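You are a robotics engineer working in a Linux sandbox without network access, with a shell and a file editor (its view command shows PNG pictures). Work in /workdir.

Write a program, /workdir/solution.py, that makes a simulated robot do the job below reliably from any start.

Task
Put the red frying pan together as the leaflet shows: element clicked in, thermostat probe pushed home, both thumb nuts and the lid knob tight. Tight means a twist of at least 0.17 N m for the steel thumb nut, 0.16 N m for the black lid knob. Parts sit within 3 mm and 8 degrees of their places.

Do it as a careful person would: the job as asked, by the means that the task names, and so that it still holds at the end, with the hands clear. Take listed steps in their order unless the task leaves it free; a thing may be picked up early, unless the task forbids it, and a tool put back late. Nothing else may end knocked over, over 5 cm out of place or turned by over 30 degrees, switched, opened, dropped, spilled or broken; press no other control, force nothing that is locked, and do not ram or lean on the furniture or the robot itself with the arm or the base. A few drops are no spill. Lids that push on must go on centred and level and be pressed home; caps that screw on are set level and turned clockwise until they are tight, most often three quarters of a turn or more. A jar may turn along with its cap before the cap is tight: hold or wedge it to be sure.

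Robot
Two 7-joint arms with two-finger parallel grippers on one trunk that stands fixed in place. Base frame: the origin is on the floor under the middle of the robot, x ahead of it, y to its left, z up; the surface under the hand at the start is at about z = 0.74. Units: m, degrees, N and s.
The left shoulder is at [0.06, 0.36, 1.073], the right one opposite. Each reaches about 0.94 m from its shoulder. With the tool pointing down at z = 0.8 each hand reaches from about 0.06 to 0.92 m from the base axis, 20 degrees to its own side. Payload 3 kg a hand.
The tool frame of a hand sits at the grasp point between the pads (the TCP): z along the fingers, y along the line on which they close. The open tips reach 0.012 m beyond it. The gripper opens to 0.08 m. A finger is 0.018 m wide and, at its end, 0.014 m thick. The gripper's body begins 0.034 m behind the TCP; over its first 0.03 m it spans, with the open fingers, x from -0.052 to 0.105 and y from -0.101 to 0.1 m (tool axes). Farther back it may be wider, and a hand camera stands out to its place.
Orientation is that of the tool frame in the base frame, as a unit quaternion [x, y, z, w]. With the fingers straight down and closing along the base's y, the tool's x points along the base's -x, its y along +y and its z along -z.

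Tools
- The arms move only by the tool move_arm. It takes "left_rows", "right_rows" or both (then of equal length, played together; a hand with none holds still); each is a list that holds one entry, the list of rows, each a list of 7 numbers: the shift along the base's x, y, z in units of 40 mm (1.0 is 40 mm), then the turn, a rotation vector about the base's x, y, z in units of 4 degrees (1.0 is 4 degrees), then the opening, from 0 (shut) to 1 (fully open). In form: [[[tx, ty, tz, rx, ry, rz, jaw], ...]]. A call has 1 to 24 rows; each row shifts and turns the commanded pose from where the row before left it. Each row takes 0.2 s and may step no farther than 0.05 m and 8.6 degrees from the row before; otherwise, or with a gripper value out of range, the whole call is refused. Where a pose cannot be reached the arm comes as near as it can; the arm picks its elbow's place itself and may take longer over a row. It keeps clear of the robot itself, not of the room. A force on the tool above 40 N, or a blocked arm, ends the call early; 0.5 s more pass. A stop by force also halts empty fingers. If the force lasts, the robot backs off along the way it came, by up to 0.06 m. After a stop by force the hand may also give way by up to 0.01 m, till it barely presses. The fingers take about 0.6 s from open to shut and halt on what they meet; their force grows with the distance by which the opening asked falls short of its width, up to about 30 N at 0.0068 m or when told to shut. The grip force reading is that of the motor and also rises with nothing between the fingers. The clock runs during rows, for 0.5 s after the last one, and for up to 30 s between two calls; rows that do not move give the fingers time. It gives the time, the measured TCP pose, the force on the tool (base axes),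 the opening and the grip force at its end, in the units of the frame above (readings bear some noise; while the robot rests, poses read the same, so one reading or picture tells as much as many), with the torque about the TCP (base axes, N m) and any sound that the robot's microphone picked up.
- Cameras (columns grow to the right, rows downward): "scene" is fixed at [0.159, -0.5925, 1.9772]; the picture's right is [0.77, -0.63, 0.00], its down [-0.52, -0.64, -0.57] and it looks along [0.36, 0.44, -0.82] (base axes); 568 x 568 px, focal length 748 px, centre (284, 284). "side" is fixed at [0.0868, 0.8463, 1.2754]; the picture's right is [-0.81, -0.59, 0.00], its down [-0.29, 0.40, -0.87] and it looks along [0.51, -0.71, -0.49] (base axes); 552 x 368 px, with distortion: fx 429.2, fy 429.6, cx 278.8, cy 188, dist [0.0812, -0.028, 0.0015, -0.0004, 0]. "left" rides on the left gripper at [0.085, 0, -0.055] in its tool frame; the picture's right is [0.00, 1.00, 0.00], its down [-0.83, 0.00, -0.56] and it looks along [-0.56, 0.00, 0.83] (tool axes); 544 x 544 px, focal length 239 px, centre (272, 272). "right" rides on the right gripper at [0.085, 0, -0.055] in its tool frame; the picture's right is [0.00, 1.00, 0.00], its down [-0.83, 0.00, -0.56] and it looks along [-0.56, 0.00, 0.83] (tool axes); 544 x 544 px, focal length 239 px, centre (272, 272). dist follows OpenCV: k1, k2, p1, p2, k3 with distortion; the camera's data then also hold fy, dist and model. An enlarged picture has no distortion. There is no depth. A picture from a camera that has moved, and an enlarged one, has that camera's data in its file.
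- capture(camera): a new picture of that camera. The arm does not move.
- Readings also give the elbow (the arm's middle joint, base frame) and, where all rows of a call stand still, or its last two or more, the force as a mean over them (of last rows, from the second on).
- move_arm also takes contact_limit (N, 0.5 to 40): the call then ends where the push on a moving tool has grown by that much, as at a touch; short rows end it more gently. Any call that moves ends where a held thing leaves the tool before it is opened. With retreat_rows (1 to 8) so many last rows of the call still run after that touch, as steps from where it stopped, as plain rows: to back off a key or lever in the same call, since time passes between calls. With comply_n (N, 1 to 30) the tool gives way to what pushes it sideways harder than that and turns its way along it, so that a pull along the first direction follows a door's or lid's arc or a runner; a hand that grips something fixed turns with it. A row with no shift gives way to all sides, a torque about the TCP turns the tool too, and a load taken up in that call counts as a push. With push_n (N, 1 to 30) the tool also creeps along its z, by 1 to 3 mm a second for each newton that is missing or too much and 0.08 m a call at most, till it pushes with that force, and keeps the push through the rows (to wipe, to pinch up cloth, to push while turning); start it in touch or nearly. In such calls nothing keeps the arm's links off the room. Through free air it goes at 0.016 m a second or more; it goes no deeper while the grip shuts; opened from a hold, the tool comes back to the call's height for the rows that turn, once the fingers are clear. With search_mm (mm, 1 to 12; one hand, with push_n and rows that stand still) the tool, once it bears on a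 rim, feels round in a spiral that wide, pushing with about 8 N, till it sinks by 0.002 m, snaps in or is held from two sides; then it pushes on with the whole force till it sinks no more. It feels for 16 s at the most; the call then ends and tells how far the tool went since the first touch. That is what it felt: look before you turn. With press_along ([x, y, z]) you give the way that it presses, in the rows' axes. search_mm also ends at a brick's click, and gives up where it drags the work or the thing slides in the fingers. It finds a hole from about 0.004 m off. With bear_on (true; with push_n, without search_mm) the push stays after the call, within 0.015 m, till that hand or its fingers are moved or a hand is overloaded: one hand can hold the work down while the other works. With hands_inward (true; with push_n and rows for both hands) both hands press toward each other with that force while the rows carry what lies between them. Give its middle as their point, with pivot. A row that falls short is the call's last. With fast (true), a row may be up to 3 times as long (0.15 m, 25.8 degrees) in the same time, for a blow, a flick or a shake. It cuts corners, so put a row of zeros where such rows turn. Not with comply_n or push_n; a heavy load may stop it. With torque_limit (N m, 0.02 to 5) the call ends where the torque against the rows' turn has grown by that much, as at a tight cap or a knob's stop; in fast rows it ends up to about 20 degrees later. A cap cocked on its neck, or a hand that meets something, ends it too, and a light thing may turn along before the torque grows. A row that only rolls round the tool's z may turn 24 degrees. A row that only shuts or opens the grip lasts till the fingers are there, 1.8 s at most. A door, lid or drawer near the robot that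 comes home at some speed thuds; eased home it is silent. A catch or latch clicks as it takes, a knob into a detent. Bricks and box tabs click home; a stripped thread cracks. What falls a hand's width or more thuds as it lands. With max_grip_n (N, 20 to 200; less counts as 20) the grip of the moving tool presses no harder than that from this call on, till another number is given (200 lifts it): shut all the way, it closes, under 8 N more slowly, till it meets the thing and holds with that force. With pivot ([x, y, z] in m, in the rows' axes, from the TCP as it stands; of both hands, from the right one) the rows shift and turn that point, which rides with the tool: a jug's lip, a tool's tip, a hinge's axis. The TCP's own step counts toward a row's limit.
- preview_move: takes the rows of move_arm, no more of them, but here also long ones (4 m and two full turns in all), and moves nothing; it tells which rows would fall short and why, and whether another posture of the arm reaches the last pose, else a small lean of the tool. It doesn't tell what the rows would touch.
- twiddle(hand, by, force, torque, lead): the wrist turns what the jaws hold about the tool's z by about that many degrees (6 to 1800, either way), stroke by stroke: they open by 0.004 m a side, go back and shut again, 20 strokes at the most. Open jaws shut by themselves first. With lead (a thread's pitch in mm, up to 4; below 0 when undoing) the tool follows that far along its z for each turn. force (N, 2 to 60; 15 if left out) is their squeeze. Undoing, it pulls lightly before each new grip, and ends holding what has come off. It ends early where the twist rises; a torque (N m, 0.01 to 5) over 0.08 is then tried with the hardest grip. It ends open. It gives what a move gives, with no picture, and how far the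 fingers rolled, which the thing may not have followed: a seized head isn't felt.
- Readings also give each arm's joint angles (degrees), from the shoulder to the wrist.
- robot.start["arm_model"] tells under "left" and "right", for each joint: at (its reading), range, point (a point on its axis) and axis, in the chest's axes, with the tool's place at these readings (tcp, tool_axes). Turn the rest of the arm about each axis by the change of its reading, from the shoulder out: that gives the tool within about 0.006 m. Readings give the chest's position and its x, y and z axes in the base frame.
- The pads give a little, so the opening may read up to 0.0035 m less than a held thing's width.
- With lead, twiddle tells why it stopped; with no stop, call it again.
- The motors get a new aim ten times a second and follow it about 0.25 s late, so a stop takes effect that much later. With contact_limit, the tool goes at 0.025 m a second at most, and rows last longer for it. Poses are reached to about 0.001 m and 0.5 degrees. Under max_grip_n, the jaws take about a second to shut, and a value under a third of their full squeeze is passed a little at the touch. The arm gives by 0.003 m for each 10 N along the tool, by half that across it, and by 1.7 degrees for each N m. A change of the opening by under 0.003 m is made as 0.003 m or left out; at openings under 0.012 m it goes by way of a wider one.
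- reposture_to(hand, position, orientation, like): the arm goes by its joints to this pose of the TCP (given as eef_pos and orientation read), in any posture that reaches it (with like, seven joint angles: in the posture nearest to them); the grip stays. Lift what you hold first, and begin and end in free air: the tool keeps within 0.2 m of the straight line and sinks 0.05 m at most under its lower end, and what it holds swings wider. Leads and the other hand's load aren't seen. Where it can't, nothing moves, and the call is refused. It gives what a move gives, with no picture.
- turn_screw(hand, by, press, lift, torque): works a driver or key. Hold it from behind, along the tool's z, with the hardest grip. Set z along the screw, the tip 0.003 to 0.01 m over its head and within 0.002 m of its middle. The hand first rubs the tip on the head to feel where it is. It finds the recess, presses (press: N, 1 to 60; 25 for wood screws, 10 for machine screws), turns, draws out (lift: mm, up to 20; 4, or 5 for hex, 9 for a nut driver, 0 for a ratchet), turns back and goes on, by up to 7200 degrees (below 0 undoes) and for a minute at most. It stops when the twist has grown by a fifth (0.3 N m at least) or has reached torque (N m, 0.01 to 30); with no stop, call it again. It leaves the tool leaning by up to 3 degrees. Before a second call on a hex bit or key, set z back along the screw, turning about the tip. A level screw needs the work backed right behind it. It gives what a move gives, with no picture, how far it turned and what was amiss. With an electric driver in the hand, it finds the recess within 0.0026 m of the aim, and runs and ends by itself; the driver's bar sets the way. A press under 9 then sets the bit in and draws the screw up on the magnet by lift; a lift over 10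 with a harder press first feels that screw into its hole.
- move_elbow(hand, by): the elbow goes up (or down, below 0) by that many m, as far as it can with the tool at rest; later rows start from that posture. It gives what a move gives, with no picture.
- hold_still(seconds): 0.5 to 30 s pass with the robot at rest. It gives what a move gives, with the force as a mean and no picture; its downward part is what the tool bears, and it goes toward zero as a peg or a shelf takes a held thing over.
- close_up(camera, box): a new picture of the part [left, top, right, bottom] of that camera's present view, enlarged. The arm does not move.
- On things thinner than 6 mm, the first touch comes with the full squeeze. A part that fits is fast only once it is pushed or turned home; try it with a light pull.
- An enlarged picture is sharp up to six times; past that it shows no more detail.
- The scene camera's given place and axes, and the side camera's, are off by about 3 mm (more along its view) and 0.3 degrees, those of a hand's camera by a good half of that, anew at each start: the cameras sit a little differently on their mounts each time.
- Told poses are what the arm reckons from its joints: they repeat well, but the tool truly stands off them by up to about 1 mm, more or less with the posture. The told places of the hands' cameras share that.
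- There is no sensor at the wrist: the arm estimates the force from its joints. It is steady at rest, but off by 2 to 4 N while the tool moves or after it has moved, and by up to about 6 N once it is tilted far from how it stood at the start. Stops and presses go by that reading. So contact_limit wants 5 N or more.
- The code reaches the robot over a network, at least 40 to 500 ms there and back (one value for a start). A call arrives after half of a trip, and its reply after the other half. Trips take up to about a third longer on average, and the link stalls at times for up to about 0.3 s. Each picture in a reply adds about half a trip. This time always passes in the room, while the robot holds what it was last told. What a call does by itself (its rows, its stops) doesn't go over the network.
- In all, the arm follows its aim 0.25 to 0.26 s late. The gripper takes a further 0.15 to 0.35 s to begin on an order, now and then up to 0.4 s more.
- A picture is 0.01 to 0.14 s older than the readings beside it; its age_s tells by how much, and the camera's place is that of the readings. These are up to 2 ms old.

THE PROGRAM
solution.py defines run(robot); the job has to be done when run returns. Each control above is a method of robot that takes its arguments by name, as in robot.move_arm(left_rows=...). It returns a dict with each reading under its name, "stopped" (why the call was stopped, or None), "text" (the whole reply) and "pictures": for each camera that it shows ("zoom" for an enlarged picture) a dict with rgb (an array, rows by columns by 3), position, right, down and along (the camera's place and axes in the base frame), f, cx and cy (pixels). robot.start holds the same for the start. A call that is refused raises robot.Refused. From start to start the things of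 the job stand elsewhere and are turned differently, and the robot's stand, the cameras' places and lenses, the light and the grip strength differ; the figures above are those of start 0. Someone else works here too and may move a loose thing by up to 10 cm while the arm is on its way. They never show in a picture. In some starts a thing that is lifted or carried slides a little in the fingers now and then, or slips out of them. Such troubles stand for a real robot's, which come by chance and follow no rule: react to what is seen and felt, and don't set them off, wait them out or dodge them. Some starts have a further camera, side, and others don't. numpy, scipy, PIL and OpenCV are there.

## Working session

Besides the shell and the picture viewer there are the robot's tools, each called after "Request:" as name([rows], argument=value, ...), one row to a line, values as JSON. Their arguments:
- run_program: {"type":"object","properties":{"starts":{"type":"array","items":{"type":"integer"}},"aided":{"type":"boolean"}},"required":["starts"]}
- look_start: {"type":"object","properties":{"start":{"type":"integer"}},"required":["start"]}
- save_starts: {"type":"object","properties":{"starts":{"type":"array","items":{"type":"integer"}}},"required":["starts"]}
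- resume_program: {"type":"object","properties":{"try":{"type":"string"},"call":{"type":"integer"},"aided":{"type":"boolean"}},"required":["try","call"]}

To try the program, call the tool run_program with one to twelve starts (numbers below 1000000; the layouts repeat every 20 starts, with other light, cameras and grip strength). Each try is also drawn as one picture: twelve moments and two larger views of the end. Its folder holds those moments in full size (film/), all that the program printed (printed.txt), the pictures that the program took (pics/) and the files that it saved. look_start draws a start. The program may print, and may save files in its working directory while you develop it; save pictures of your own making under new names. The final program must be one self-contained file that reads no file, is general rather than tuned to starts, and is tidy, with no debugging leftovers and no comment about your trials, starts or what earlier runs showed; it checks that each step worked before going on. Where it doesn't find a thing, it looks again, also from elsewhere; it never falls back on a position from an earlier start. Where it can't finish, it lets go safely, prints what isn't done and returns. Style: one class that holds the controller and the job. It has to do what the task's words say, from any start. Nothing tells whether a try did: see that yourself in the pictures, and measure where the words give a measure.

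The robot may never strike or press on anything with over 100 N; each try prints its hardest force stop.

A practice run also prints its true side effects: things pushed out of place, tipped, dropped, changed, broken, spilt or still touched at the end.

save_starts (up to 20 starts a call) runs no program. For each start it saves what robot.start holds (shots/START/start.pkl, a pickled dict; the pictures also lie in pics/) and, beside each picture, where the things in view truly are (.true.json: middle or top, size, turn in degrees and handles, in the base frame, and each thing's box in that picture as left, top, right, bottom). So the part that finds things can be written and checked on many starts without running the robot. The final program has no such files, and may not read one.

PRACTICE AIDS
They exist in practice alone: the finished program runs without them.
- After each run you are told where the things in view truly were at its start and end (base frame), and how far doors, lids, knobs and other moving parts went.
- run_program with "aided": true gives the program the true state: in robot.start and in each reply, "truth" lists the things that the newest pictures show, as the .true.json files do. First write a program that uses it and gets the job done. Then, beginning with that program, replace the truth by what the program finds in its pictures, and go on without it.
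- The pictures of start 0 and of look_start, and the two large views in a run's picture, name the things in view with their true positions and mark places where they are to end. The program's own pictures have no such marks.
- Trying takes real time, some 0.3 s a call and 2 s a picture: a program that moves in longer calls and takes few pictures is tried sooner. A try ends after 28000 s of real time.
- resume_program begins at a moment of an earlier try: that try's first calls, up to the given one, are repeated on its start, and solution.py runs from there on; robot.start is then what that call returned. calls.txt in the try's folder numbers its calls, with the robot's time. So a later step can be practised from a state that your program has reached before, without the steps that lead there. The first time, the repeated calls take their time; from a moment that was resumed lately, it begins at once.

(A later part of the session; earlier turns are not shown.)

```bash
cd /workdir; cat src/b_arm.py src/c_vision.py
```

```text
class PanAssembler:
    """The controller and the job."""

    def __init__(self, robot):
        self.robot = robot
        self.reading = robot.start
        self.sounds = []
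        self.jaw = {hand: self.opening(hand) for hand in HANDS}
        self.mount = {hand: CAMERA_MOUNT for hand in HANDS}
        self.chance = np.random.default_rng(0)
        self.hand = None  # the hand at work; the other one is parked
        self.things = []  # all that has been seen
        self.fitted = {}  # the stand and the parts that sit on it, by the name of their step
        self.load = None  # the thing in the fingers
        self.grip = None  # the grip by which it was taken
        self.held = None  # its pose in the tool frame
        self.balked = []  # hands and poses of the tool that they failed to reach
        self.planned_for = None  # the stand's pose when room was last made around it
        self.dragged = np.zeros(3)  # how far the hands have drawn the stand
        self.unsettled = False  # the hand still stands where a setback left it

    # ------------------------------------------------------------ moving the arms

    def tool(self, hand):
        pose = np.eye(4)
        pose[:3, :3] = Rotation.from_quat(self.reading[f"{hand}_orientation"]).as_matrix()
        pose[:3, 3] = 1000.0 * np.asarray(self.reading[f"{hand}_eef_pos"])
        return pose

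    def opening(self, hand):
        return 1000.0 * self.reading[f"{hand}_grip_width"]

    def command(self, name, **arguments):
        try:
            self.reading = getattr(self.robot, name)(**arguments)
        except self.robot.Refused as refusal:
            raise Setback(f"{name} was refused: {refusal}") from refusal
        if self.reading.get("heard"):
            self.sounds.append(self.reading["heard"])
        return self.reading

    @staticmethod
    def bearing(hand, pose):
        x, y, _ = pose[:3, 3] - SHOULDER[hand]
        return float(np.degrees(np.arctan2(y, x)))

    def wrist_turn(self, hand, pose):
        """How far the last joint stands from the middle of its range."""
        return wrap(yaw_of(pose) - self.bearing(hand, pose) + 45.0 * SIDE[hand])

    @staticmethod
    def wrist_place(hand, pose):
        """Where the wrist is, seen from the shoulder."""
        axis = pose[:3, 2]
        head = pose[:3, 3] - 207.0 * axis - SHOULDER[hand]
        return head - 88.0 * unit(head - (head @ axis) * axis)

    def posture(self, hand, pose):
        """The joint angles, roughly, for a pose of the tool with the elbow up and the arm untwisted."""
        wrist = self.wrist_place(hand, pose)
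        upper = np.degrees(np.arctan2(norm(wrist[:2]), wrist[2])) - corner_angle(UPPER_ARM, norm(wrist), FOREARM) - 14.6
        elbow = 206.7 - corner_angle(UPPER_ARM, FOREARM, norm(wrist))
        bend = 180.0 - upper - elbow - np.degrees(np.arcsin(pose[:2, 2] @ unit(wrist[:2])))
        return [-SIDE[hand] * self.bearing(hand, pose), float(upper), 0.0, elbow, 0.0, float(bend),
                SIDE[hand] * self.wrist_turn(hand, pose) - 45.0]

    def strain(self, hand, pose):
        """Grows as a pose of the tool leans or nears the arm's limits or the other arm; infinite beyond them."""
        wrist, turn, lean = self.wrist_place(hand, pose), abs(self.wrist_turn(hand, pose)), tilt_of(pose @ DOWN)
        head = apply(pose, (0.0, 0.0, -150.0))[:2] * (1.0, -1.0)
        from_other = min(norm(head - SHOULDER[hand][:2]) - 235.0, norm(head - PARKING[hand][:2, 3]) - 215.0)
        spare = min(708.0 - norm(wrist), np.hypot(norm(wrist[:2]), max(0.0, wrist[2])) - 195.0, 0.4 * from_other)
        if spare < 0.0 or turn > 166.0 or lean > 92.0:
            return np.inf
        straight = max(0.0, 1.0 - self.posture(hand, pose)[5] / 18.0) * (0.3 + lean / 6.0)
        return (max(0.0, 1.0 - spare / 40.0) + 0.7 * (turn / 130.0) ** 4 + max(0.0, turn / 10.0 - 13.5) ** 2
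                + straight + (lean / 60.0) ** 2)

    def balks(self, hand, tool):
        """Grows with the times that the hand has failed to reach this pose of the tool, or one near it."""
        return sum(1.0 + 3.0 * (norm((tool - pose)[:2, 3]) < 15.0 and norm(rotation_between(tool, pose)) < 12.0)
                   for other, pose in self.balked if other == hand and norm((tool - pose)[:2, 3]) < 90.0)

    def untwist(self, hand):
        """Lifts the hand by its joints into the plain posture: upright, and at a comfortable reach."""
        tool = self.tool(hand)
        reach = tool[:2, 3] - SHOULDER[hand][:2]
        place = SHOULDER[hand][:2] + unit(reach) * np.clip(norm(reach), 330.0, 680.0)
        yaw = yaw_of(tool) - self.wrist_turn(hand, tool) + np.clip(self.wrist_turn(hand, tool), -140.0, 140.0)
        goal = frame(*place, np.clip(tool[2, 3] + 40.0, 1020.0, 1120.0), yaw) @ DOWN
        try:
            self.command("reposture_to", hand=hand, position=(goal[:3, 3] / 1000.0).tolist(),
                         orientation=Rotation.from_matrix(goal[:3, :3]).as_quat().tolist(), like=self.posture(hand, goal))
        except Setback:
            self.move(hand, goal, stride=20.0)

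    def twisted(self, hand):
        joints = self.reading[f"{hand}_joint angles"]
        return abs(joints[2]) > 85.0 or abs(joints[4]) > 110.0

    def between(self, hand, start, end, stride, turn=8.0):
        """Poses along the straight line, with the wrist turning the way that its range allows."""
        spin = (self.wrist_turn(hand, end) + self.bearing(hand, end)
                - self.wrist_turn(hand, start) - self.bearing(hand, start))
        lean = rotation_between(frame(yaw=spin) @ start, end)
        shift = end[:3, 3] - start[:3, 3]
        count = max(1, int(np.ceil(max(norm(shift) / stride, (abs(spin) + norm(lean)) / turn))))
        poses = []
        for share in np.arange(1, count + 1) / count:
            pose = frame(yaw=(share - 1.0) * spin) @ turned(share * lean) @ frame(yaw=spin) @ start
            pose[:3, 3] = start[:3, 3] + share * shift
            poses.append(pose)
        return poses

    def row(self, hand, start, end):
        return [*((end - start)[:3, 3] / 40.0).tolist(), *(rotation_between(start, end) / 4.0).tolist(),
                float(np.clip(self.jaw[hand] / FULL_OPENING, 0.0, 1.0))]

    def still(self, hand, count):
        return [self.row(hand, DOWN, DOWN)] * count

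    def play(self, hand, rows, **options):
        """Runs the rows, in as many calls as they need. True if nothing stopped them."""
        for first in range(0, len(rows), 24):
            if self.command("move_arm", **{f"{hand}_rows": [rows[first:first + 24]]}, **options)["stopped"]:
                return False
        return True

    def move(self, hand, *waypoints, stride=35.0, rest=1, **options):
        poses = [self.tool(hand)]
        for waypoint in waypoints:
            poses += self.between(hand, poses[-1], waypoint, stride)
        rows = [self.row(hand, start, end) for start, end in zip(poses, poses[1:])]
        return self.play(hand, rows + self.still(hand, rest), **options)

    def go(self, hand, *waypoints, stride=35.0, tolerance=3.0):
        """Moves through free air and makes sure of the last pose."""
        goal = waypoints[-1]
        for _ in range(3):
            if not self.move(hand, *waypoints, stride=stride, rest=2):
                raise Setback(f"the {hand} hand was stopped on its way")
            off, turn = norm((self.tool(hand) - goal)[:3, 3]), norm(rotation_between(self.tool(hand), goal))
            if (off < tolerance and turn < 0.5 + tolerance) or off > 15.0:
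                break
            waypoints = [goal]
        if off > 3.0 or turn > 3.5:
            self.balked.append((hand, goal))
            raise Setback(f"the {hand} hand fell short")

    def press(self, hand, newtons, along=(0.0, 0.0, -1.0), rows=8, **options):
        return self.play(hand, self.still(hand, rows), push_n=newtons, press_along=list(along), **options)

    def set_jaw(self, hand, opening):
        self.jaw[hand] = opening
        self.play(hand, self.still(hand, 3))

    def close_on(self, hand, width):
        """Shuts the jaws in stages, so that they meet the thing gently. True if they hold that width."""
        rows = []
        for opening in (*np.arange(self.jaw[hand] - 8.0, width + 2.0, -8.0), width + 2.0, width - 1.5):
            if opening > 12.0:
                self.jaw[hand] = opening
                rows += self.still(hand, 1)
        self.jaw[hand] = 0.0
        return self.play(hand, rows + self.still(hand, 3)) and self.holds(hand, width)

    def holds(self, hand, width):
        return max(0.5 * width, width - 4.0) < self.opening(hand) < width + 3.0

    # ------------------------------------------------------------ pictures

    def make_view(self, hand, picture):
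        """A picture with its camera's calibrated pose and the pose of the tool that took it."""
        told = np.eye(4)
        axes = np.array([picture["right"], picture["down"], picture["along"]], float).T
        told[:3, :3] = Rotation.from_matrix(axes).as_matrix()
        told[:3, 3] = 1000.0 * np.asarray(picture["position"])
        tool = told @ inverse(CAMERA_MOUNT)
        rgb = np.asarray(picture["rgb"], np.float32)
        blur = 0.6 if picture["f"] < 1.5 * CAMERA_F else 1.0
        return SimpleNamespace(hand=hand, rgb=rgb, tone=cv2.GaussianBlur(np.sqrt(rgb + 4.0), (0, 0), blur),
                               tool=tool, camera=tool @ self.mount[hand], opening=self.opening(hand), screens=[],
                               f=picture["f"], centre=np.array([picture["cx"], picture["cy"]]) - 0.5, size=len(rgb))

    def capture(self, hand):
        return self.make_view(hand, self.robot.capture(camera=hand)["pictures"][hand])

    def close_up(self, hand, point, radius):
        """A picture of a ball around the point, enlarged if that gains anything."""
        local = apply(inverse(self.tool(hand) @ self.mount[hand]), point)
        local[2] = max(local[2], 20.0)
        middle = CAMERA_SIZE / 2 + CAMERA_F * local[:2] / local[2]
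        size = int(np.clip(2.1 * radius * CAMERA_F * norm(local) / local[2] ** 2, 92, CAMERA_SIZE))
        if size > 0.85 * CAMERA_SIZE:
            return self.capture(hand)
        left, top = (int(np.clip(value - size / 2, 0, CAMERA_SIZE - size)) for value in middle)
        reply = self.robot.close_up(camera=hand, box=[left, top, left + size, top + size])
        return self.make_view(hand, reply["pictures"]["zoom"])

    @staticmethod
    def project(view, points):
        local = apply(inverse(view.camera), points)
        return view.centre + view.f * local[..., :2] / np.maximum(local[..., 2:], 1.0)

    def visible(self, view, points):
        """Which points lie in the picture and are not behind the hand itself or one of the view's screens."""
        pixels = self.project(view, points)
        seen = ((pixels > 3) & (pixels < view.size - 4)).all(axis=-1)
        eye = self.mount[view.hand][:3, 3]
        rays = apply(inverse(view.tool), points) - eye
        seen &= rays[..., 2] > -0.29 * rays[..., 0]
        for x in (10.0, 0.0, -10.0):
            share = (x - eye[0]) / np.minimum(rays[..., 0], -1e-6)
            across = np.abs(eye[1] + share * rays[..., 1]) - view.opening / 2
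            depth = eye[2] + share * rays[..., 2]
            seen &= ~((share < 1.0) & (depth < 10.5) & (across > -2.0) & (across < 15.0 + np.maximum(0.0, -0.6 * depth)))
        for thing in view.screens:
            seen &= ~hides(thing, view.camera[:3, 3], points)
        return seen

    @staticmethod
    def sample(image, pixels):
        pixels = pixels.astype(np.float32)
        return cv2.remap(image, pixels[..., 0], pixels[..., 1], cv2.INTER_LINEAR, borderMode=cv2.BORDER_REPLICATE)

    # ------------------------------------------------------------ fitting a shape to a picture

    def edges_in_view(self, view, form, pose):
        """The shape's edges and silhouettes in the base frame as far as the view shows them, and how many it could."""
        groups, outlines = [form.edges], []
        for corners in form.solids:
            hull = ConvexHull(self.project(view, apply(pose, corners)))
            loop = corners[np.r_[hull.vertices[::-1], hull.vertices[-1]]]
            run = np.r_[0.0, np.cumsum(np.linalg.norm(np.diff(loop, axis=0), axis=1))]
            stops = np.arange(0.5, run[-1], max(1.5, run[-1] / 120))
            places = np.stack([np.interp(stops, run, loop[:, axis]) for axis in range(3)], axis=1)
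            directions = unit(np.diff(loop, axis=0))[np.searchsorted(run, stops) - 1]
            groups.append(np.c_[places, directions, np.tile([*form.outline, 0.0], (len(stops), 1))])
            outlines.append(hull.equations)
        for index, sides in enumerate(outlines, 1):
            for other in set(range(1, len(groups))) - {index}:
                pixels = self.project(view, apply(pose, groups[other][:, :3]))
                groups[other] = groups[other][(pixels @ sides[:, :2].T + sides[:, 2]).max(axis=1) > 2.0]
        edges, eye = np.vstack(groups), (inverse(pose) @ view.camera)[:3, 3]
        edges[:, :3] += edges[:, 9:] * unit(np.cross(edges[:, 3:6], eye - edges[:, :3]))
        for faces in form.faces:
            outside = faces[:, :3] @ eye + faces[:, 3] + 0.7
            closing = (eye - edges[:, :3]) @ faces[:, :3].T
            shares = outside / np.where(np.abs(closing) < 1e-9, 1e-9, closing)
            enters = np.where(closing > -1e-9, shares, -np.inf).max(axis=1)
            leaves = np.where(closing > -1e-9, np.inf, shares).min(axis=1)
            edges = edges[enters > np.minimum(leaves, 1.0)]
        if form.well:
            floor, radius, brim = form.well
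            at_brim = floor[:, :2] + (eye - floor[:, :3])[:, :2] * (brim - floor[:, 2:3]) / (eye[2] - floor[:, 2:3])
            edges = np.vstack([edges, floor[np.hypot(*at_brim.T) < radius - 1.0]])
        edges = moved(edges, pose)
        return edges[self.visible(view, edges[:, :3])], len(edges)

    def match_edges(self, view, edges, reach):
        """Searches across each edge. Gives its normal, the way to the step found, its strength and the pixel size."""
        rays = view.camera[:3, 3] - edges[:, :3]
        normals = unit(np.cross(edges[:, 3:6], rays))
        pixel = float(np.median(np.linalg.norm(rays, axis=1))) / view.f
        reach = max(reach, 1.5 * pixel)
        half = int(reach / (0.5 * pixel)) + 3
        offsets = 0.5 * pixel * np.arange(-half, half + 1)
        across = edges[:, None, :3] + offsets[:, None] * normals[:, None]
        profile = sum(self.sample(view.tone, self.project(view, across + slide * pixel * edges[:, None, 3:6]))
                      for slide in (-1.5, 0.0, 1.5)) / 3
        steps = profile[:, 4:] - profile[:, :-4]
        offsets = offsets[2:-2]
        strength = np.where(edges[:, 6:9].any(axis=1)[:, None], np.einsum("ijk,ik->ij", steps, edges[:, 6:9]),
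                            np.linalg.norm(steps, axis=2))
        before, at, after = strength[:, :-2], strength[:, 1:-1], strength[:, 2:]
        peaks = np.where((at >= before) & (at > after), np.maximum(at, 0.0), 0.0)
        best = (peaks * np.exp(-0.7 * (offsets[1:-1] / reach) ** 2)).argmax(axis=1)
        pick = np.arange(len(edges)), best
        bend = np.minimum(before[pick] - 2 * at[pick] + after[pick], -1e-6)
        ways = offsets[best + 1] + 0.5 * pixel * np.clip(0.5 * (before[pick] - after[pick]) / bend, -0.5, 0.5)
        return normals, ways, peaks[pick], pixel

    def fit(self, views, form, expected, reach, spread, anchor=None, start=None):
        """Moves the shape, from start or else from where it is expected, until its edges lie on those of the pictures.

        spread says how far it may be off along and about the axes of anchor, a level frame at its middle
        if none is given. Of several views each may see it a little nearer or farther and, as the arm isn't
        exact, each but the last a little to the side.
        Gives the pose and the share of the edges that the least favourable picture bears out.
        """
        pose, middle = expected if start is None else start, apply(expected, form.middle)
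        anchor = frame(*middle) if anchor is None else anchor
        axes = anchor[:3, :3].T
        doubt = np.block([[axes, np.cross(anchor[:3, 3] - middle, axes)], [np.zeros((3, 3)), axes]])
        doubt = np.vstack([doubt / np.r_[spread[:3], np.radians(spread[3:])][:, None],
                           np.r_[0.0, 0.0, 0.0, expected[:3, 2]] * (0.0 if form.period else 1000.0)])
        slips, blocks = np.zeros((len(views), 3)), [doubt.T @ doubt]
        for view in views:
            ray = (view.camera[:3, 3] - middle) * 0.3 / form.radius * (len(views) > 1)
            blocks.append(inverse(np.outer(ray, ray) + np.eye(3) * (0.01 if view is views[-1] else ARM_ERROR) ** 2))
        prior = block_diag(*blocks)
        support = 0.0
        for window in (reach, *np.geomspace(reach, 0.5, 2 + int(2.0 * np.log(2.0 * reach)))):
            pivot, tables, due = apply(pose, form.middle), [], []
            for view, slip, own in zip(views, slips, np.eye(len(views))):
                edges, total = self.edges_in_view(view, form, shifted(pose, slip))
                if len(edges) > 0.2 * total:
                    normals, ways, strength, pixel = self.match_edges(view, edges, window)
                    tables.append(np.c_[normals, np.cross(edges[:, :3] - pivot, normals), np.kron(own, normals), ways,
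                                        strength, np.full(len(edges), pixel), np.full(len(edges), len(due))])
                    due.append(max(len(edges), 0.35 * total))
            if not tables:
                return expected, 0.0
            table = np.vstack(tables)
            rows, (ways, strength, pixel, source) = table[:, :-4], table[:, -4:].T
            trust = np.clip(strength / 1.2, 0.0, 1.0) * 40.0 / len(rows) / np.maximum(0.5 * pixel, 0.15 * window) ** 2
            drift = np.r_[pivot - middle, np.radians(rotation_between(expected, pose)), slips.ravel()]
            change = np.zeros(len(drift))
            for width in (0.8, 0.5, 0.3, 0.3):
                weights = trust / (1.0 + ((ways - rows @ change) / np.maximum(width * window, 0.6 * pixel)) ** 2) ** 2
                change = np.linalg.solve(rows.T @ (weights[:, None] * rows) + prior,
                                         rows.T @ (weights * ways) - prior @ drift)
            pose = frame(*(pivot + change[:3])) @ turned(np.degrees(change[3:6])) @ frame(*-pivot) @ pose
            slips += change[6:].reshape(-1, 3)
            agree = (np.abs(ways - rows @ change) < np.maximum(0.8 * pixel, 0.4)) & (strength > 0.45)
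            support = (np.bincount(source.astype(int), agree) / due).min()
        return pose, support

    def best_fit(self, views, name, expected, spread, anchor=None, trials=20):
        """The best of several fits that start at poses about the expected one, and its support."""
        form, best, most = SHAPES[name], expected, 0.0
        anchor = frame(*apply(expected, form.middle)) if anchor is None else anchor
        for trial in range(trials):
            draw = self.chance.normal(0.0, np.minimum(spread, (3.5, 3.5, 6.0, 10.0, 10.0, 2.0))) * (trial > 0)
            start = anchor @ frame(*draw[:3]) @ turned(draw[3:]) @ inverse(anchor) @ expected
            for reach in (5.0, 2.0):
                start, support = self.fit(views, form, expected, reach, spread, anchor, start)
            if support > most:
                best, most = start, support
            if most > max(0.88 - 0.02 * trial, form.least + 0.1):
                break
        return best, most

    def calibrate(self, hand):
        """Finds where the camera really sits on its mount from the seams of the open finger pads."""
        pads = [PAD_EDGES * [1, -1, 1, -1, 1, -1, 1, 1, 1, 1], PAD_EDGES]
        self.mount[hand] = CAMERA_MOUNT
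        views = [self.close_up(hand, apply(self.tool(hand), pad[:, :3].mean(axis=0)), 17.0) for pad in pads]
        found = []
        for view, pad in zip(views, pads):
            view.camera = CAMERA_MOUNT
            pixels = self.project(view, pad[:, :3])
            normals = unit(np.cross(pad[:, 3:6], CAMERA_MOUNT[:3, 3] - pad[:, :3]))
            across = 2.0 * unit(self.project(view, pad[:, :3] + 0.1 * normals) - pixels)
            slides = np.mgrid[-90:91:2, -90:91:2].reshape(2, -1).T
            grey, places = view.tone.mean(axis=2), pixels + slides[:, None]
            steps = self.sample(grey, places + across) - self.sample(grey, places - across)
            slide = slides[np.clip(steps, -1.0, 1.0).sum(axis=1).argmax()]
            depth = apply(inverse(CAMERA_MOUNT), pad[:, :3])[:, 2:]
            rough = pad.copy()
            rough[:, :3] += (slide * depth / view.f) @ CAMERA_MOUNT[:3, :2].T
            normals, ways, strength, _ = self.match_edges(view, rough, 0.5)
            seen = rough[:, :3] + ways[:, None] * normals
            normals = unit(np.cross(pad[:, 3:6], CAMERA_MOUNT[:3, 3] - seen))
            found.append(np.c_[normals, np.cross(pad[:, :3], normals), ((seen - pad[:, :3]) * normals).sum(axis=1),
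                               np.clip(strength, 0.0, 1.0)])
        found = np.vstack(found)
        rows, ways, trust = found[:, :6], found[:, 6], found[:, 7] * 20.0 / len(found) / 0.08 ** 2
        prior = np.diag(np.r_[3.0, 3.0, 3.0, np.radians([0.12, 0.12, 0.12])] ** -2.0)
        change = np.zeros(6)
        for width in (20.0, 1.0, 0.3, 0.15, 0.1):
            weights = trust / (1.0 + ((ways - rows @ change) / width) ** 2)
            change = np.linalg.solve(rows.T @ (weights[:, None] * rows) + prior, rows.T @ (weights * ways))
        if np.median(np.abs(ways - rows @ change)) > 0.15:
            return False
        self.mount[hand] = inverse(frame(*change[:3]) @ turned(np.degrees(change[3:]))) @ CAMERA_MOUNT
        return True

    # ------------------------------------------------------------ searching a picture

    @staticmethod
    def channels(view):
        """Pictures of how dark, red, pale, warm, cold and light each pixel is, against the view's usual light."""
        rgb = cv2.GaussianBlur(view.rgb, (0, 0), 0.6) + 8.0
        red, green, blue = np.moveaxis(rgb, 2, 0)
        usual = np.percentile(red[:int(0.6 * len(red))], 60)
        warmth = np.log(red / blue)
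        wood = np.percentile(warmth[:int(0.6 * len(red))], 85)
        dark = np.clip((0.68 - red / usual) / 0.12, -1.0, 1.0)
        return {"dark": dark,
                "red": np.clip((red - 2 * green + blue) / (red + green + blue) / 0.1 - 1.0, -1.0, 1.0),
                "pale": np.clip((0.62 * wood - warmth) / 0.12, -1.0, 1.0) * (red > 0.6 * usual),
                "warm": np.clip(warmth / 0.25, -1.0, 3.0),
                "cold": np.maximum(dark, np.clip((0.15 * wood - warmth) / 0.12, -1.0, 1.0)),
                "light": np.log(green / usual) / 0.4,
                "edge": view.tone}

    def plan_view(self, view, image, channel, xs, ys, z):
        """The channel as it lies on a level plane; edges come as the cosine and sine of twice their direction."""
        points = np.stack([*np.meshgrid(xs, ys), np.full((len(ys), len(xs)), z)], axis=-1)
        seen = self.visible(view, points)
        flat = self.sample(image, self.project(view, points))
        if channel != "edge":
            return [(flat * seen).astype(np.float32)]
        scale = 0.25 * 2.0 / (xs[1] - xs[0])
        along_x, along_y = (cv2.Sobel(flat, -1, dx, 1 - dx, scale=scale) for dx in (1, 0))
        xx, yy, xy = ((a * b).sum(axis=2) for a, b in ((along_x, along_x), (along_y, along_y), (along_x, along_y)))
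        size = (xx + yy + 0.6) / np.maximum(seen, 1e-6)
        return [cv2.GaussianBlur((part / size).astype(np.float32), (0, 0), 0.6) for part in (yy - xx, -2 * xy)]

    @staticmethod
    def correlate(maps, samples, grid, half):
        """The mean of a plan view under the samples for every shift of them; for edges, how well they line up."""
        cells = np.clip(np.round(samples[:, :2] / grid).astype(int) + half, 0, 2 * half)
        factors, score = [1.0], 0.0
        if len(maps) == 2:
            doubled = 2 * np.arctan2(samples[:, 4], samples[:, 3])
            factors = [np.cos(doubled), np.sin(doubled)]
        for flat, factor in zip(maps, factors):
            kernel = np.zeros((2 * half + 1, 2 * half + 1), np.float32)
            np.add.at(kernel, (cells[:, 1], cells[:, 0]), factor / len(samples))
            score = score + cv2.filter2D(flat, -1, kernel, borderType=cv2.BORDER_CONSTANT)
        return score[half:-half, half:-half]

    def candidates(self, view, form, floor, area, count):
        """The best places for the shape within area = (x0, x1, y0, y1), standing at the height floor."""
        grid = form.grid
        half = int((form.radius + norm(form.middle[:2]) + 10.0) / grid) + 1
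        xs, ys = (np.arange(low - half * grid, high + half * grid, grid) for low, high in (area[:2], area[2:]))
        channels = self.channels(view)
        layers = [(self.plan_view(view, channels[channel], channel, xs, ys, floor + samples[0, 2]), weight, samples)
                  for channel, weight, samples in form.sketch]
        best, best_yaw, found = -9.0, 0.0, []
        for yaw in form.yaws:
            turn = frame(yaw=yaw)
            score = sum(weight * self.correlate(maps, moved(samples, turn) if len(maps) == 2 else apply(turn, samples[:, :3]),
                                                grid, half) for maps, weight, samples in layers)
            best_yaw, best = np.where(score > best, yaw, best_yaw), np.maximum(best, score)
        for _ in range(count):
            row, column = np.unravel_index(best.argmax(), best.shape)
            found.append((float(best[row, column]), frame(xs[column + half], ys[row + half], floor, best_yaw[row, column])))
            cv2.circle(best, (int(column), int(row)), int(0.9 * form.radius / grid), -9.0, -1)
        return found

    def strays(self, view, radius, floor, around, known):
        """Places near around at which edges of all directions meet that none of the known things accounts for."""
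        xs, ys = (middle + np.arange(-170.0, 171.0, 2.0) for middle in around[:2])
        points = np.stack([*np.meshgrid(xs, ys), np.full((len(ys), len(xs)), floor + 8.0)], axis=-1)
        taken = np.zeros(points.shape[:2], np.uint8)
        for thing in known:
            taken |= hides(thing, view.camera[:3, 3], points) | (distance(thing.kind, apply(inverse(thing.pose), points)) < 0)
        free = 1 - cv2.dilate(taken, np.ones((5, 5), np.uint8))
        cosine, sine = (part * free for part in self.plan_view(view, view.tone, "edge", xs, ys, floor + 8.0))
        cosine, sine, amount = (cv2.GaussianBlur(part, (0, 0), 0.3 * radius)
                                for part in (cosine, sine, np.hypot(cosine, sine)))
        score = amount - np.hypot(cosine, sine)
        while score.max() > 0.02:
            row, column = np.unravel_index(score.argmax(), score.shape)
            yield points[row, column]
            cv2.circle(score, (int(column), int(row)), int(0.6 * radius + 4.0), 0.0, -1)

    def tumbled_candidates(self, view, form, place, floor):
        """For each attitude, the best pose of the shape on that floor with its middle near the place."""
        grid, eye, centre = form.grid, view.camera[:3, 3], np.r_[place[:2], floor + 12.0]
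        half, reach = int((1.2 * form.radius + 10.0) / grid), int((0.8 * form.radius + 10.0) / grid)
        offsets = grid * np.arange(-half - reach, half + reach + 1)
        maps = self.plan_view(view, view.tone, "edge", centre[0] + offsets, centre[1] + offsets, centre[2])
        for attitude in attitudes(form):
            pose = frame(*place[:2], floor) @ resting(form, attitude)
            edges, total = self.edges_in_view(view, form, pose)
            if len(edges) > 0.4 * total:
                tails, heads = (eye + (points - eye) * (centre[2] - eye[2]) / (points[:, 2:] - eye[2])
                                for points in (edges[:, :3], edges[:, :3] + edges[:, 3:6]))
                score = self.correlate(maps, np.c_[tails - centre, heads - tails], grid, half)
                row, column = np.unravel_index(score.argmax(), score.shape)
                yield float(score[row, column]), shifted(pose, (offsets[column + half], offsets[row + half], 0.0))
```

```bash
cd /workdir; cat src/d_plan.py
```

```text
    # ------------------------------------------------------------ finding things

    def all_of(self, kind):
        return [thing for thing in self.things if thing.kind == kind]

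    def others(self, *left_out):
        return [thing for thing in self.things if not any(thing is other for other in (self.load, *left_out))]

    def floor_at(self, place):
        """The height on which a loose thing lies there: a tray's floor or the table."""
        on_tray = any((np.abs(apply(inverse(tray.pose), place)[:2]) < (135.0, 175.0)).all()
                      for tray in self.all_of("tray"))
        return TABLE + TRAY_FLOOR * on_tray

    def guesses(self, view, kind, count, known, floor, around):
        """Poses at which the view seems to show a thing of this kind; near the place around, if that is given."""
        form, eye = SHAPES[kind], view.camera[:3, 3]
        area = (eye[0] - 150.0, eye[0] + 220.0 + form.radius, eye[1] - 270.0, eye[1] + 270.0)
        if around is not None:
            area = (around[0] - 140.0, around[0] + 140.0, around[1] - 140.0, around[1] + 140.0)
        for score, pose in self.candidates(view, form, floor or TABLE + 2.0, area, count + 4):
            middle = apply(pose, form.middle)
            if score > 0.2 and not any(covers(thing, eye, middle) for thing in known):
                pose[2, 3] = floor or self.floor_at(middle)
                for yaw in range(0, 360 if form.period == 360.0 and kind in PARTS else 1, 90):
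                    guess, support = self.fit([view], form, pose @ frame(yaw=yaw), 8.0, LEVEL)
                    if support > form.least - 0.12:
                        yield guess

    def find(self, views, kind, count, known, floor=None, around=None):
        """Up to count poses of things of this kind, other than the known things, that the views agree on."""
        form, sightings, poses = SHAPES[kind], [], []
        for guess in (pose for view in views for pose in self.guesses(view, kind, count, known, floor, around)):
            middle = apply(guess, form.middle)
            clear = [view for view in views if self.visible(view, middle)
                     and not any(covers(thing, view.camera[:3, 3], middle) for thing in known)]
            supports = np.array([self.fit([view], form, guess, 4.0, LEVEL)[1] for view in clear])
            if supports.any() and np.percentile(supports, 70) > form.least:
                witnesses = [view for view, support in zip(clear, supports) if support > form.least]
                sightings.append(((supports - form.least + 0.2).clip(-0.1).sum(), guess, witnesses))
        for _, guess, witnesses in sorted(sightings, key=lambda sighting: -sighting[0]):
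            if len(poses) < count and all(norm((guess - pose)[:2, 3]) > form.radius for pose in poses):
                for reach in (6.0, 3.0):
                    guess, _ = self.fit(witnesses, form, guess, reach, LEVEL)
                poses.append(frame(*guess[:2, 3], floor or self.floor_at(apply(guess, form.middle)), yaw_of(guess)))
        return poses

    def survey(self, shift):
        """Pictures of the whole work place from high up."""
        views = []
        for hand in sorted(HANDS, key=lambda hand: hand != self.hand):
            self.use(hand)
            self.jaw[hand] = FULL_OPENING
            for x, y in SURVEY_PLACES[hand]:
                self.travel(hand, frame(x + shift[0], y + shift[1], 1085.0) @ DOWN)
                views.append(self.capture(hand))
        return views

    def take_stock(self):
        wanted = {"tray": 2, "stand": 1, "leaflet": 1, **{kind: part.count for kind, part in PARTS.items()}}
        for shift in SURVEY_SHIFTS:
            views = self.survey(shift)
            for kind, count in wanted.items():
                count -= len(self.all_of(kind))
                if count:
                    self.things += [new_thing(kind, pose) for pose in self.find(views, kind, count, self.things)]
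            missing = [kind for kind, count in wanted.items() if len(self.all_of(kind)) < count]
            if not missing:
                break
        if set(missing) - {"tray", "leaflet"}:
            raise Setback(f"not found: {', '.join(missing)}")
        self.fitted["stand"] = self.all_of("stand")[0]
        for thing in self.things:
            if thing.kind not in PARTS:
                thing.pose[2, 3] = TABLE

    def on_stand(self, place):
        return norm((place - self.fitted["stand"].pose[:3, 3])[:2]) < 165.0

    def floors_at(self, place):
        """The heights on which a part that fell at this place may lie."""
        if norm((place - self.fitted["stand"].pose[:3, 3])[:2]) > 85.0:
            return [self.floor_at(place)]
        if "lid" in self.fitted or "pan" in self.fitted:
            return [self.fitted["lid"].pose[2, 3] + 18.0 if "lid" in self.fitted else self.fitted["pan"].pose[2, 3] + 4.0]
        return [TABLE + 32.0, TABLE + 50.0]

    def find_attitude(self, views, kind, place):
        """The pose, in any attitude, at which the views best show a part near the place, and its support."""
        name, floors = ALL_ROUND[kind], self.floors_at(place)

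        def sunk(pose):
            return min((floor + resting(SHAPES[name], pose)[2, 3] - pose[2, 3] for floor in floors), key=abs)

        def ranked(fits):
            return sorted(fits, key=lambda fit: 0.1 * max(0.0, sunk(fit[0]) - 3.0) - fit[1])

        found = [entry for floor in floors for entry in self.tumbled_candidates(views[0], SHAPES[name], place, floor)]
        fits = ranked(self.fit(views, SHAPES[name], pose, 6.0, TILTED)
                      for _, pose in sorted(found, key=lambda entry: -entry[0])[:80])
        fits = ranked(self.best_fit(views, name, pose, TILTED, trials=4) for pose, _ in fits[:10])
        pose, support = fits[0] if fits else (np.eye(4), 0.0)
        if abs(sunk(pose)) < 5.0:
            pose, _ = self.best_fit(views, name, raised(pose, sunk(pose)), LYING, trials=4)
        return pose, support

    def sightings(self, thing):
        """Poses at which a thing that isn't where it was may be, from a look close by and then everywhere."""
        kind, form = thing.kind, SHAPES[thing.kind]
        place, known = apply(thing.pose, form.middle), self.others(thing)
        is_fitted = any(thing is other for other in self.fitted.values())
        apart = self.others(thing, *(other for other in self.fitted.values() if other.kind != kind))
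        searches = [(thing.pose[2, 3], apart)] if is_fitted else [(None, known)]
        if not is_fitted and self.on_stand(place):
            floors = {*self.floors_at(self.fitted["stand"].pose[:3, 3]), thing.pose[2, 3]}
            searches += [(floor, apart) for floor in sorted(floors) if floor > TABLE + 10.0]
        hand = self.nearest_hand(place)
        self.jaw[hand] = FULL_OPENING
        first = self.look_at(hand, place, 150.0, 0.0, thing)
        for shift in (None, *SURVEY_SHIFTS[:2]):
            views = self.survey(shift) if shift else [first]
            first.screens = []
            for floor, others in searches:
                yield from self.find(views, kind, 1, others, floor, None if shift else place)
            if not is_fitted:
                view = min(views, key=lambda view: norm((view.camera[:3, 3] - place)[:2]))
                for floor, others in searches[:2]:
                    for spot in islice(self.strays(view, form.radius, floor or TABLE, place, others), 2):
                        yield frame(*spot[:2], self.floors_at(spot)[0]) @ frame(*-form.middle[:2])
                if not shift:
                    yield levelled(thing.pose)

    def locate(self, thing):
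        """The pose of a thing that isn't where it was; that of a loose part is borne out by a close look."""
        kind, form = thing.kind, SHAPES[thing.kind]
        twins = [apply(other.pose, form.middle) for other in self.others(thing) if other.kind == kind]
        for guess in self.sightings(thing):
            if any(thing is other for other in self.fitted.values()):
                return guess
            with suppress(Setback):
                place = apply(guess, form.middle)
                views = self.look_twice(self.nearest_hand(place), kind, guess, 0.0, thing, 15.0)
                pose, support = self.best_fit(views, kind, guess, SETTLING)
                if support < 0.8:
                    other, more = self.find_attitude(views, kind, place)
                    if more > support + 0.05:
                        pose, support = other, more
                if support > CONFIRMED + 0.08 and all(norm(apply(pose, form.middle) - twin) > 12.0 for twin in twins):
                    return pose
        raise Setback(f"the {kind} is nowhere to be seen")

    def find_again(self):
        """Brings the things that were missed up to date. The parts on the stand move with it."""
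        if any(thing.missed for thing in self.fitted.values()):
            guide = self.fitted.get("lid") or self.fitted.get("pan") or self.fitted["stand"]
            self.realign(SHAPES[guide.kind], guide.pose, self.locate(guide), play=1.2 if guide.kind == "stand" else 180.0)
            for thing in self.fitted.values():
                thing.missed = False
        for thing in self.things:
            if thing.missed:
                thing.pose, thing.missed = as_before(thing, self.locate(thing)), False

    def nearest_hand(self, place):
        """Takes up the work with the hand that has the place in easy reach."""
        self.use(min(HANDS, key=lambda hand: norm((place - SHOULDER[hand])[:2]) - 120.0 * (hand == self.hand)))
        return self.hand

    def realign(self, form, expected, found, play=1.2):
        """Moves the stand and all on it as a mark on them was found to have moved; a turn within play doesn't count."""
        turn = wrap(yaw_of(found) - yaw_of(expected))
        before, after = (apply(pose, form.middle)[:2] for pose in (expected, found))
        change = frame(*after, yaw=turn * (abs(turn) > play)) @ frame(*-before)
        for thing in self.fitted.values():
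            thing.pose = change @ thing.pose

    def screens(self, tool, subject, middle, radius):
        """The things that may stand between the tool's camera and a ball on the subject. Glass hides nothing."""
        near = [new_thing(thing.kind, thing.pose) for thing in self.others(subject)
                if norm(thing.pose[:2, 3] - middle[:2]) < SPAN[thing.kind] + radius + 100.0
                and thing.pose[2, 3] + HEIGHT[thing.kind] > subject.pose[2, 3] + 12.0]
        held = [new_thing(self.load.kind, tool @ self.held)] if self.load else []
        return [thing for thing in near + held if thing.kind != "lid"]

    def look(self, hand, middle, radius, subject):
        view = self.close_up(hand, middle, radius + 8.0)
        view.screens = self.screens(view.tool, subject, middle, radius)
        return view

    def look_at(self, hand, middle, radius, yaw, subject, eyes=()):
        """Takes a picture of a ball on the subject from a free place in reach, on another side than the given eyes."""
        points = middle + ring(0.6 * radius, 0.0)[:, :3]

        def blindness(tool):
            if self.headroom(hand, tool) < 15.0:
                return np.inf
            view = SimpleNamespace(hand=hand, tool=tool, camera=tool @ self.mount[hand], opening=self.jaw[hand],
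                                   screens=self.screens(tool, subject, middle, radius), f=CAMERA_F, size=CAMERA_SIZE,
                                   centre=np.full(2, CAMERA_SIZE / 2))
            return 4.0 * (1.0 - self.visible(view, points).mean())

        options = []
        for turn, ahead, aside, rise in product((0, -40, 40, -90, 90, 180), (10, 55, 100), (0, -70, 70), (0, 50)):
            height = max(150.0, 1.4 * radius + 60.0) + rise
            tool = frame(*middle, yaw + turn) @ frame(85.0 - ahead, aside, height - 55.0) @ DOWN
            ray = unit((tool @ CAMERA_MOUNT)[:3, 3] - middle)
            likeness = sum(max(0.0, 1.0 - norm(ray - unit(eye - middle)) / 0.5) for eye in eyes)
            cost = 2.0 * likeness + 2.0 * (1.0 - ray[2]) + abs(turn) / 100.0 + rise / 150.0
            options.append((cost + 0.3 * (self.strain(hand, tool) + self.balks(hand, tool)), tool))
        _, tool = cheapest(options, blindness)
        if tool is None:
            raise Setback(f"the {hand} hand has no view of the {subject.kind}")
        self.travel(hand, tool)
        return self.look(hand, middle, radius, subject)

    def look_twice(self, hand, name, pose, yaw, subject, margin=0.0):
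        """Two pictures of a shape from different sides."""
        middle, radius = apply(pose, SHAPES[name].middle), SHAPES[name].radius + margin
        first = self.look_at(hand, middle, radius, yaw, subject)
        return [first, self.look_at(hand, middle, radius, yaw, subject, [first.camera[:3, 3]])]

    def confirm(self, thing, views, name, expected, spread=LEVEL):
        """Measures a shape on the thing, which counts as missed if that fails.

        A whole part may turn out to be tilted, and the probe to lie the other way round.
        """
        whole = name == thing.kind and name in PARTS
        starts = [levelled(expected) if spread is LEVEL else expected]
        starts += [starts[0] @ frame(yaw=180.0)] * (name == "probe")
        pose, support = max((self.best_fit(views, name, start, spread) for start in starts), key=lambda fit: fit[1])
        if whole and tumbled(expected):
            tilted, more = self.best_fit(views, ALL_ROUND[name], expected, LYING)
            pose, support = (tilted, more) if more > support else (pose, support)
        elif whole and support < 0.8:
            tilted, more = self.best_fit(views, name, expected, TILTED)
            pose, support = (tilted, more) if more > support + 0.1 else (pose, support)
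        thing.missed = support < CONFIRMED
        if thing.missed:
            raise Setback(f"the pictures don't show the {name} where it was expected")
        return pose

    # ------------------------------------------------------------ planning

    @staticmethod
    def crowding(tool, opening, things):
        """Grows as the hand comes near the things; infinite where it would surely run into one."""
        def gap(slack):
            points, allowance = hand_points(opening - 2.0 * slack)
            points = apply(tool @ frame(z=-slack), points)
            return min(clearance(points, things, allowance), (points[:, 2] - allowance).min() - TABLE + 1.5)

        room = gap(0.0)
        if room < -3.0 or room < 0.0 and gap(2.5) < 0.0:
            return np.inf
        return 2.0 * max(0.0, 1.0 - room / 10.0) + 3.0 * max(0.0, -room)

    def best_turn(self, hand, kind, pose, grip, things, stations=(np.eye(4),)):
        """Of the turns that leave a part looking the same, the cost of the best to hold it at, and that turn."""
        def tools(turn):
            return [pose @ turn @ station @ grip.pose for station in stations]

        def hindrance(turn):
            return self.balks(hand, tools(turn)[0]) + max(self.crowding(tool, grip.opening, things) for tool in tools(turn))

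        turns = [frame(yaw=yaw) for yaw in np.arange(0.0, 360.0, SHAPES[kind].period or 15.0)]
        if tumbled(pose) and not SHAPES[kind].period:
            level = np.degrees(np.arctan2(pose[2, 1], pose[2, 0]))
            turns = [frame(yaw=level + yaw) for yaw in range(0, 360, 180 if tilt_of(pose) % 150.0 > 30.0 else 15)]
        return cheapest([(max(self.strain(hand, tool) for tool in tools(turn)), turn) for turn in turns], hindrance)

    def route(self, kind, start, goal, things, stations=(np.eye(4),)):
        """The cost and choice of hand and grip to take a part from start and hold it at the stations about goal."""
        def complete(route):
            taking, route.take = self.best_turn(route.hand, kind, start, route.grip, things)
            if route.take is None:
                return np.inf
            putting, route.put = self.best_turn(route.hand, kind, goal, route.grip, things, stations)
            return taking + putting

        return cheapest([(grip.cost, SimpleNamespace(hand=hand, grip=grip))
                         for hand in HANDS for grip in PARTS[kind].grips], complete)

    def cost_of_taking(self, thing, things):
        return cheapest([(grip.cost, (hand, grip)) for hand in HANDS for grip in PARTS[thing.kind].grips],
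                        lambda way: self.best_turn(way[0], thing.kind, thing.pose, way[1], things)[0])[0]

    def turning_hand(self, kind, pose, things):
        """The cost and choice of hand and turn to screw a part down, with room for the wrist's strokes."""
        choices = [(*self.best_turn(hand, kind, pose, PARTS[kind].grips[0], things, SWEEP), hand) for hand in HANDS]
        cost, turn, hand = min(choices, key=lambda choice: choice[0] - 0.5 * (choice[2] == self.hand))
        return cost, None if turn is None else (hand, turn)

    def open_places(self):
        """Places on and between the trays, and the sides of that area."""
        corners = [apply(other.pose, footprint(other.kind))[:, :2] for other in self.things if other.kind != "leaflet"]
        hull = ConvexHull(np.vstack(corners))
        places = product(*(np.arange(low, high, 22.0) for low, high in zip(hull.min_bound, hull.max_bound)))
        return [(x, y, self.floor_at((x, y, 0.0))) for x, y in places if (hull.equations @ (x, y, 1.0)).max() < 0.0], hull

    def free_spot(self, thing, things, extra):
        """A free, level place near the thing for which extra(place) is low."""
        places, hull = self.open_places()

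        def cost(spot):
            points = apply(spot, footprint(thing.kind, 12.0))
            outside = (points[:, :2] @ hull.equations[:, :2].T + hull.equations[:, 2]).max()
            return np.inf if outside > 0.0 or clearance(points, things) < 0.0 else max(0.0, extra(spot) - 3.5)

        yaws = yaw_of(thing.pose) + np.arange(0.0, SHAPES[thing.kind].period or 1.0, 45.0)
        return cheapest([(0.008 * norm(place - thing.pose[:3, 3]), frame(*place, yaw))
                         for place in places for yaw in yaws], cost)[1]

    def side_route(self, kind, pose, things, grips):
        """The cost and choice of hand and grip to take a tumbled part so that it can be let go nearly upright."""
        def taking(route):
            cost, route.take = self.best_turn(route.hand, kind, pose, route.grip, things)
            return cost

        return cheapest([(grip.cost + grip.releases[0].cost, SimpleNamespace(hand=hand, grip=grip))
                         for hand in HANDS for grip in grips], taking)

    def righting(self, thing):
        """How to take a tumbled part, and the pose of the tool in which it is let go again.

        If that doesn't yet set it upright, it is left where the next turn has room.
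        """
        kind, things = thing.kind, self.others(thing)
        _, route = self.side_route(kind, thing.pose, things, side_grips(kind))
        if route is None:
            return None, None

        def effort(option):
            way, spot = option
            tool = spot @ way.tool
            cost = self.strain(route.hand, tool) + self.balks(route.hand, tool) + self.crowding(tool, route.grip.opening, things)
            if cost == np.inf or not tumbled(way.rest):
                return cost
            useful = [grip for grip in side_grips(kind) if tilt_of(grip.releases[0].rest) < tilt_of(way.rest) - 45.0]
            least = min((grip.cost + grip.releases[0].cost for grip in useful), default=0.0)
            return cost + np.clip(self.side_route(kind, spot @ way.rest, things, useful)[0] - least - 6.0, 0.0, 12.0)

        room = disc(0.0, SHAPES[kind].radius + 12.0, 0.0)[::7]
        places = [(clearance(room + place + (0.0, 0.0, 15.0), things), place) for place in self.open_places()[0][::2]
                  if clearance(room + place, things) > 0.0]
        options = [(way.cost + 0.004 * norm(place - thing.pose[:3, 3]) - 0.05 * free, (way, frame(*place, yaw)))
                   for way in route.grip.releases for free, place in places for yaw in range(0, 360, 30)]
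        _, choice = cheapest(options, effort, patience=400)
        return route, choice and choice[1] @ choice[0].tool

    def nudging(self, thing):
        """The hand, the pose in which its shut fingertips stand on the part, and a shift that draws it into the open."""
        things, half = self.others(thing), np.array([0.0, 0.0, HEIGHT[thing.kind] / 2])
        top, base = apply(thing.pose, half) + half, apply(raised(thing.pose, 4.0), envelope(thing.kind))

        def tightness(shift):
            rubbing = max(0.0, *(-clearance(base + share * shift, things) for share in (0.3, 0.6, 1.0)))
            return 0.3 * rubbing + 0.1 * (60.0 - clearance(top + shift + ring(50.0, 10.0)[:, :3], things))

        def hindrance(option):
            _, tool, shift = option
            return max(self.crowding(pose, 0.0, things) for pose in (tool, shifted(tool, shift)))

        tools = [(abs(lean) / 25.0, frame(*top, yaw) @ turned([0.0, lean, 0.0]) @ DOWN
                  @ frame(9.0 * np.sign(lean), 0.0, -FINGERTIP))
                 for yaw, lean in product(range(0, 360, 20), (0, 20, 35, 45, 55, -20, -35, -45))]
        stances = [(cost + self.strain(hand, tool), hand, tool) for cost, tool in tools for hand in HANDS]
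        ways = sorted(((tightness(shift), shift) for shift in ring(45.0, 0.0)[::12, :3]), key=lambda way: way[0])[:5]
        return cheapest([(tight + cost + ahead, (hand, shifted(tool, ahead * unit(shift)), shift))
                         for (tight, shift), (cost, hand, tool), ahead in product(ways, stances, (0, 5, 7))], hindrance)[1]

    def seat_of(self, step):
        return self.fitted[step.base].pose @ step.seat

    def hardship(self, stand_pose):
        """What the hardest step would cost with the stand there, or a little farther out."""
        whole, worst = assembled(shifted(stand_pose, (5.0, 0.0, 0.0))), 0.0
        fixed, built = [*self.all_of("tray"), *self.all_of("leaflet")], [whole["stand"]]
        for step in STEPS:
            part, goal, things = PARTS[step.kind], whole[step.name].pose, fixed + built
            if step.kind in SCREWS:
                cost = self.turning_hand(step.kind, goal, things)[0]
            else:
                cost = cheapest([(grip.cost, (hand, grip)) for hand in HANDS for grip in part.grips],
                                lambda way: self.best_turn(way[0], step.kind, goal, way[1], things, part.stations)[0])[0]
            if step.kind == "lid":
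                cost += sum(10.0 for lid in self.all_of("lid") if clearance(apply(lid.pose, footprint("lid")), built) < 3.0)
            worst = max(worst, cost)
            if worst == np.inf:
                break
            built.append(whole[step.name])
        return worst
```

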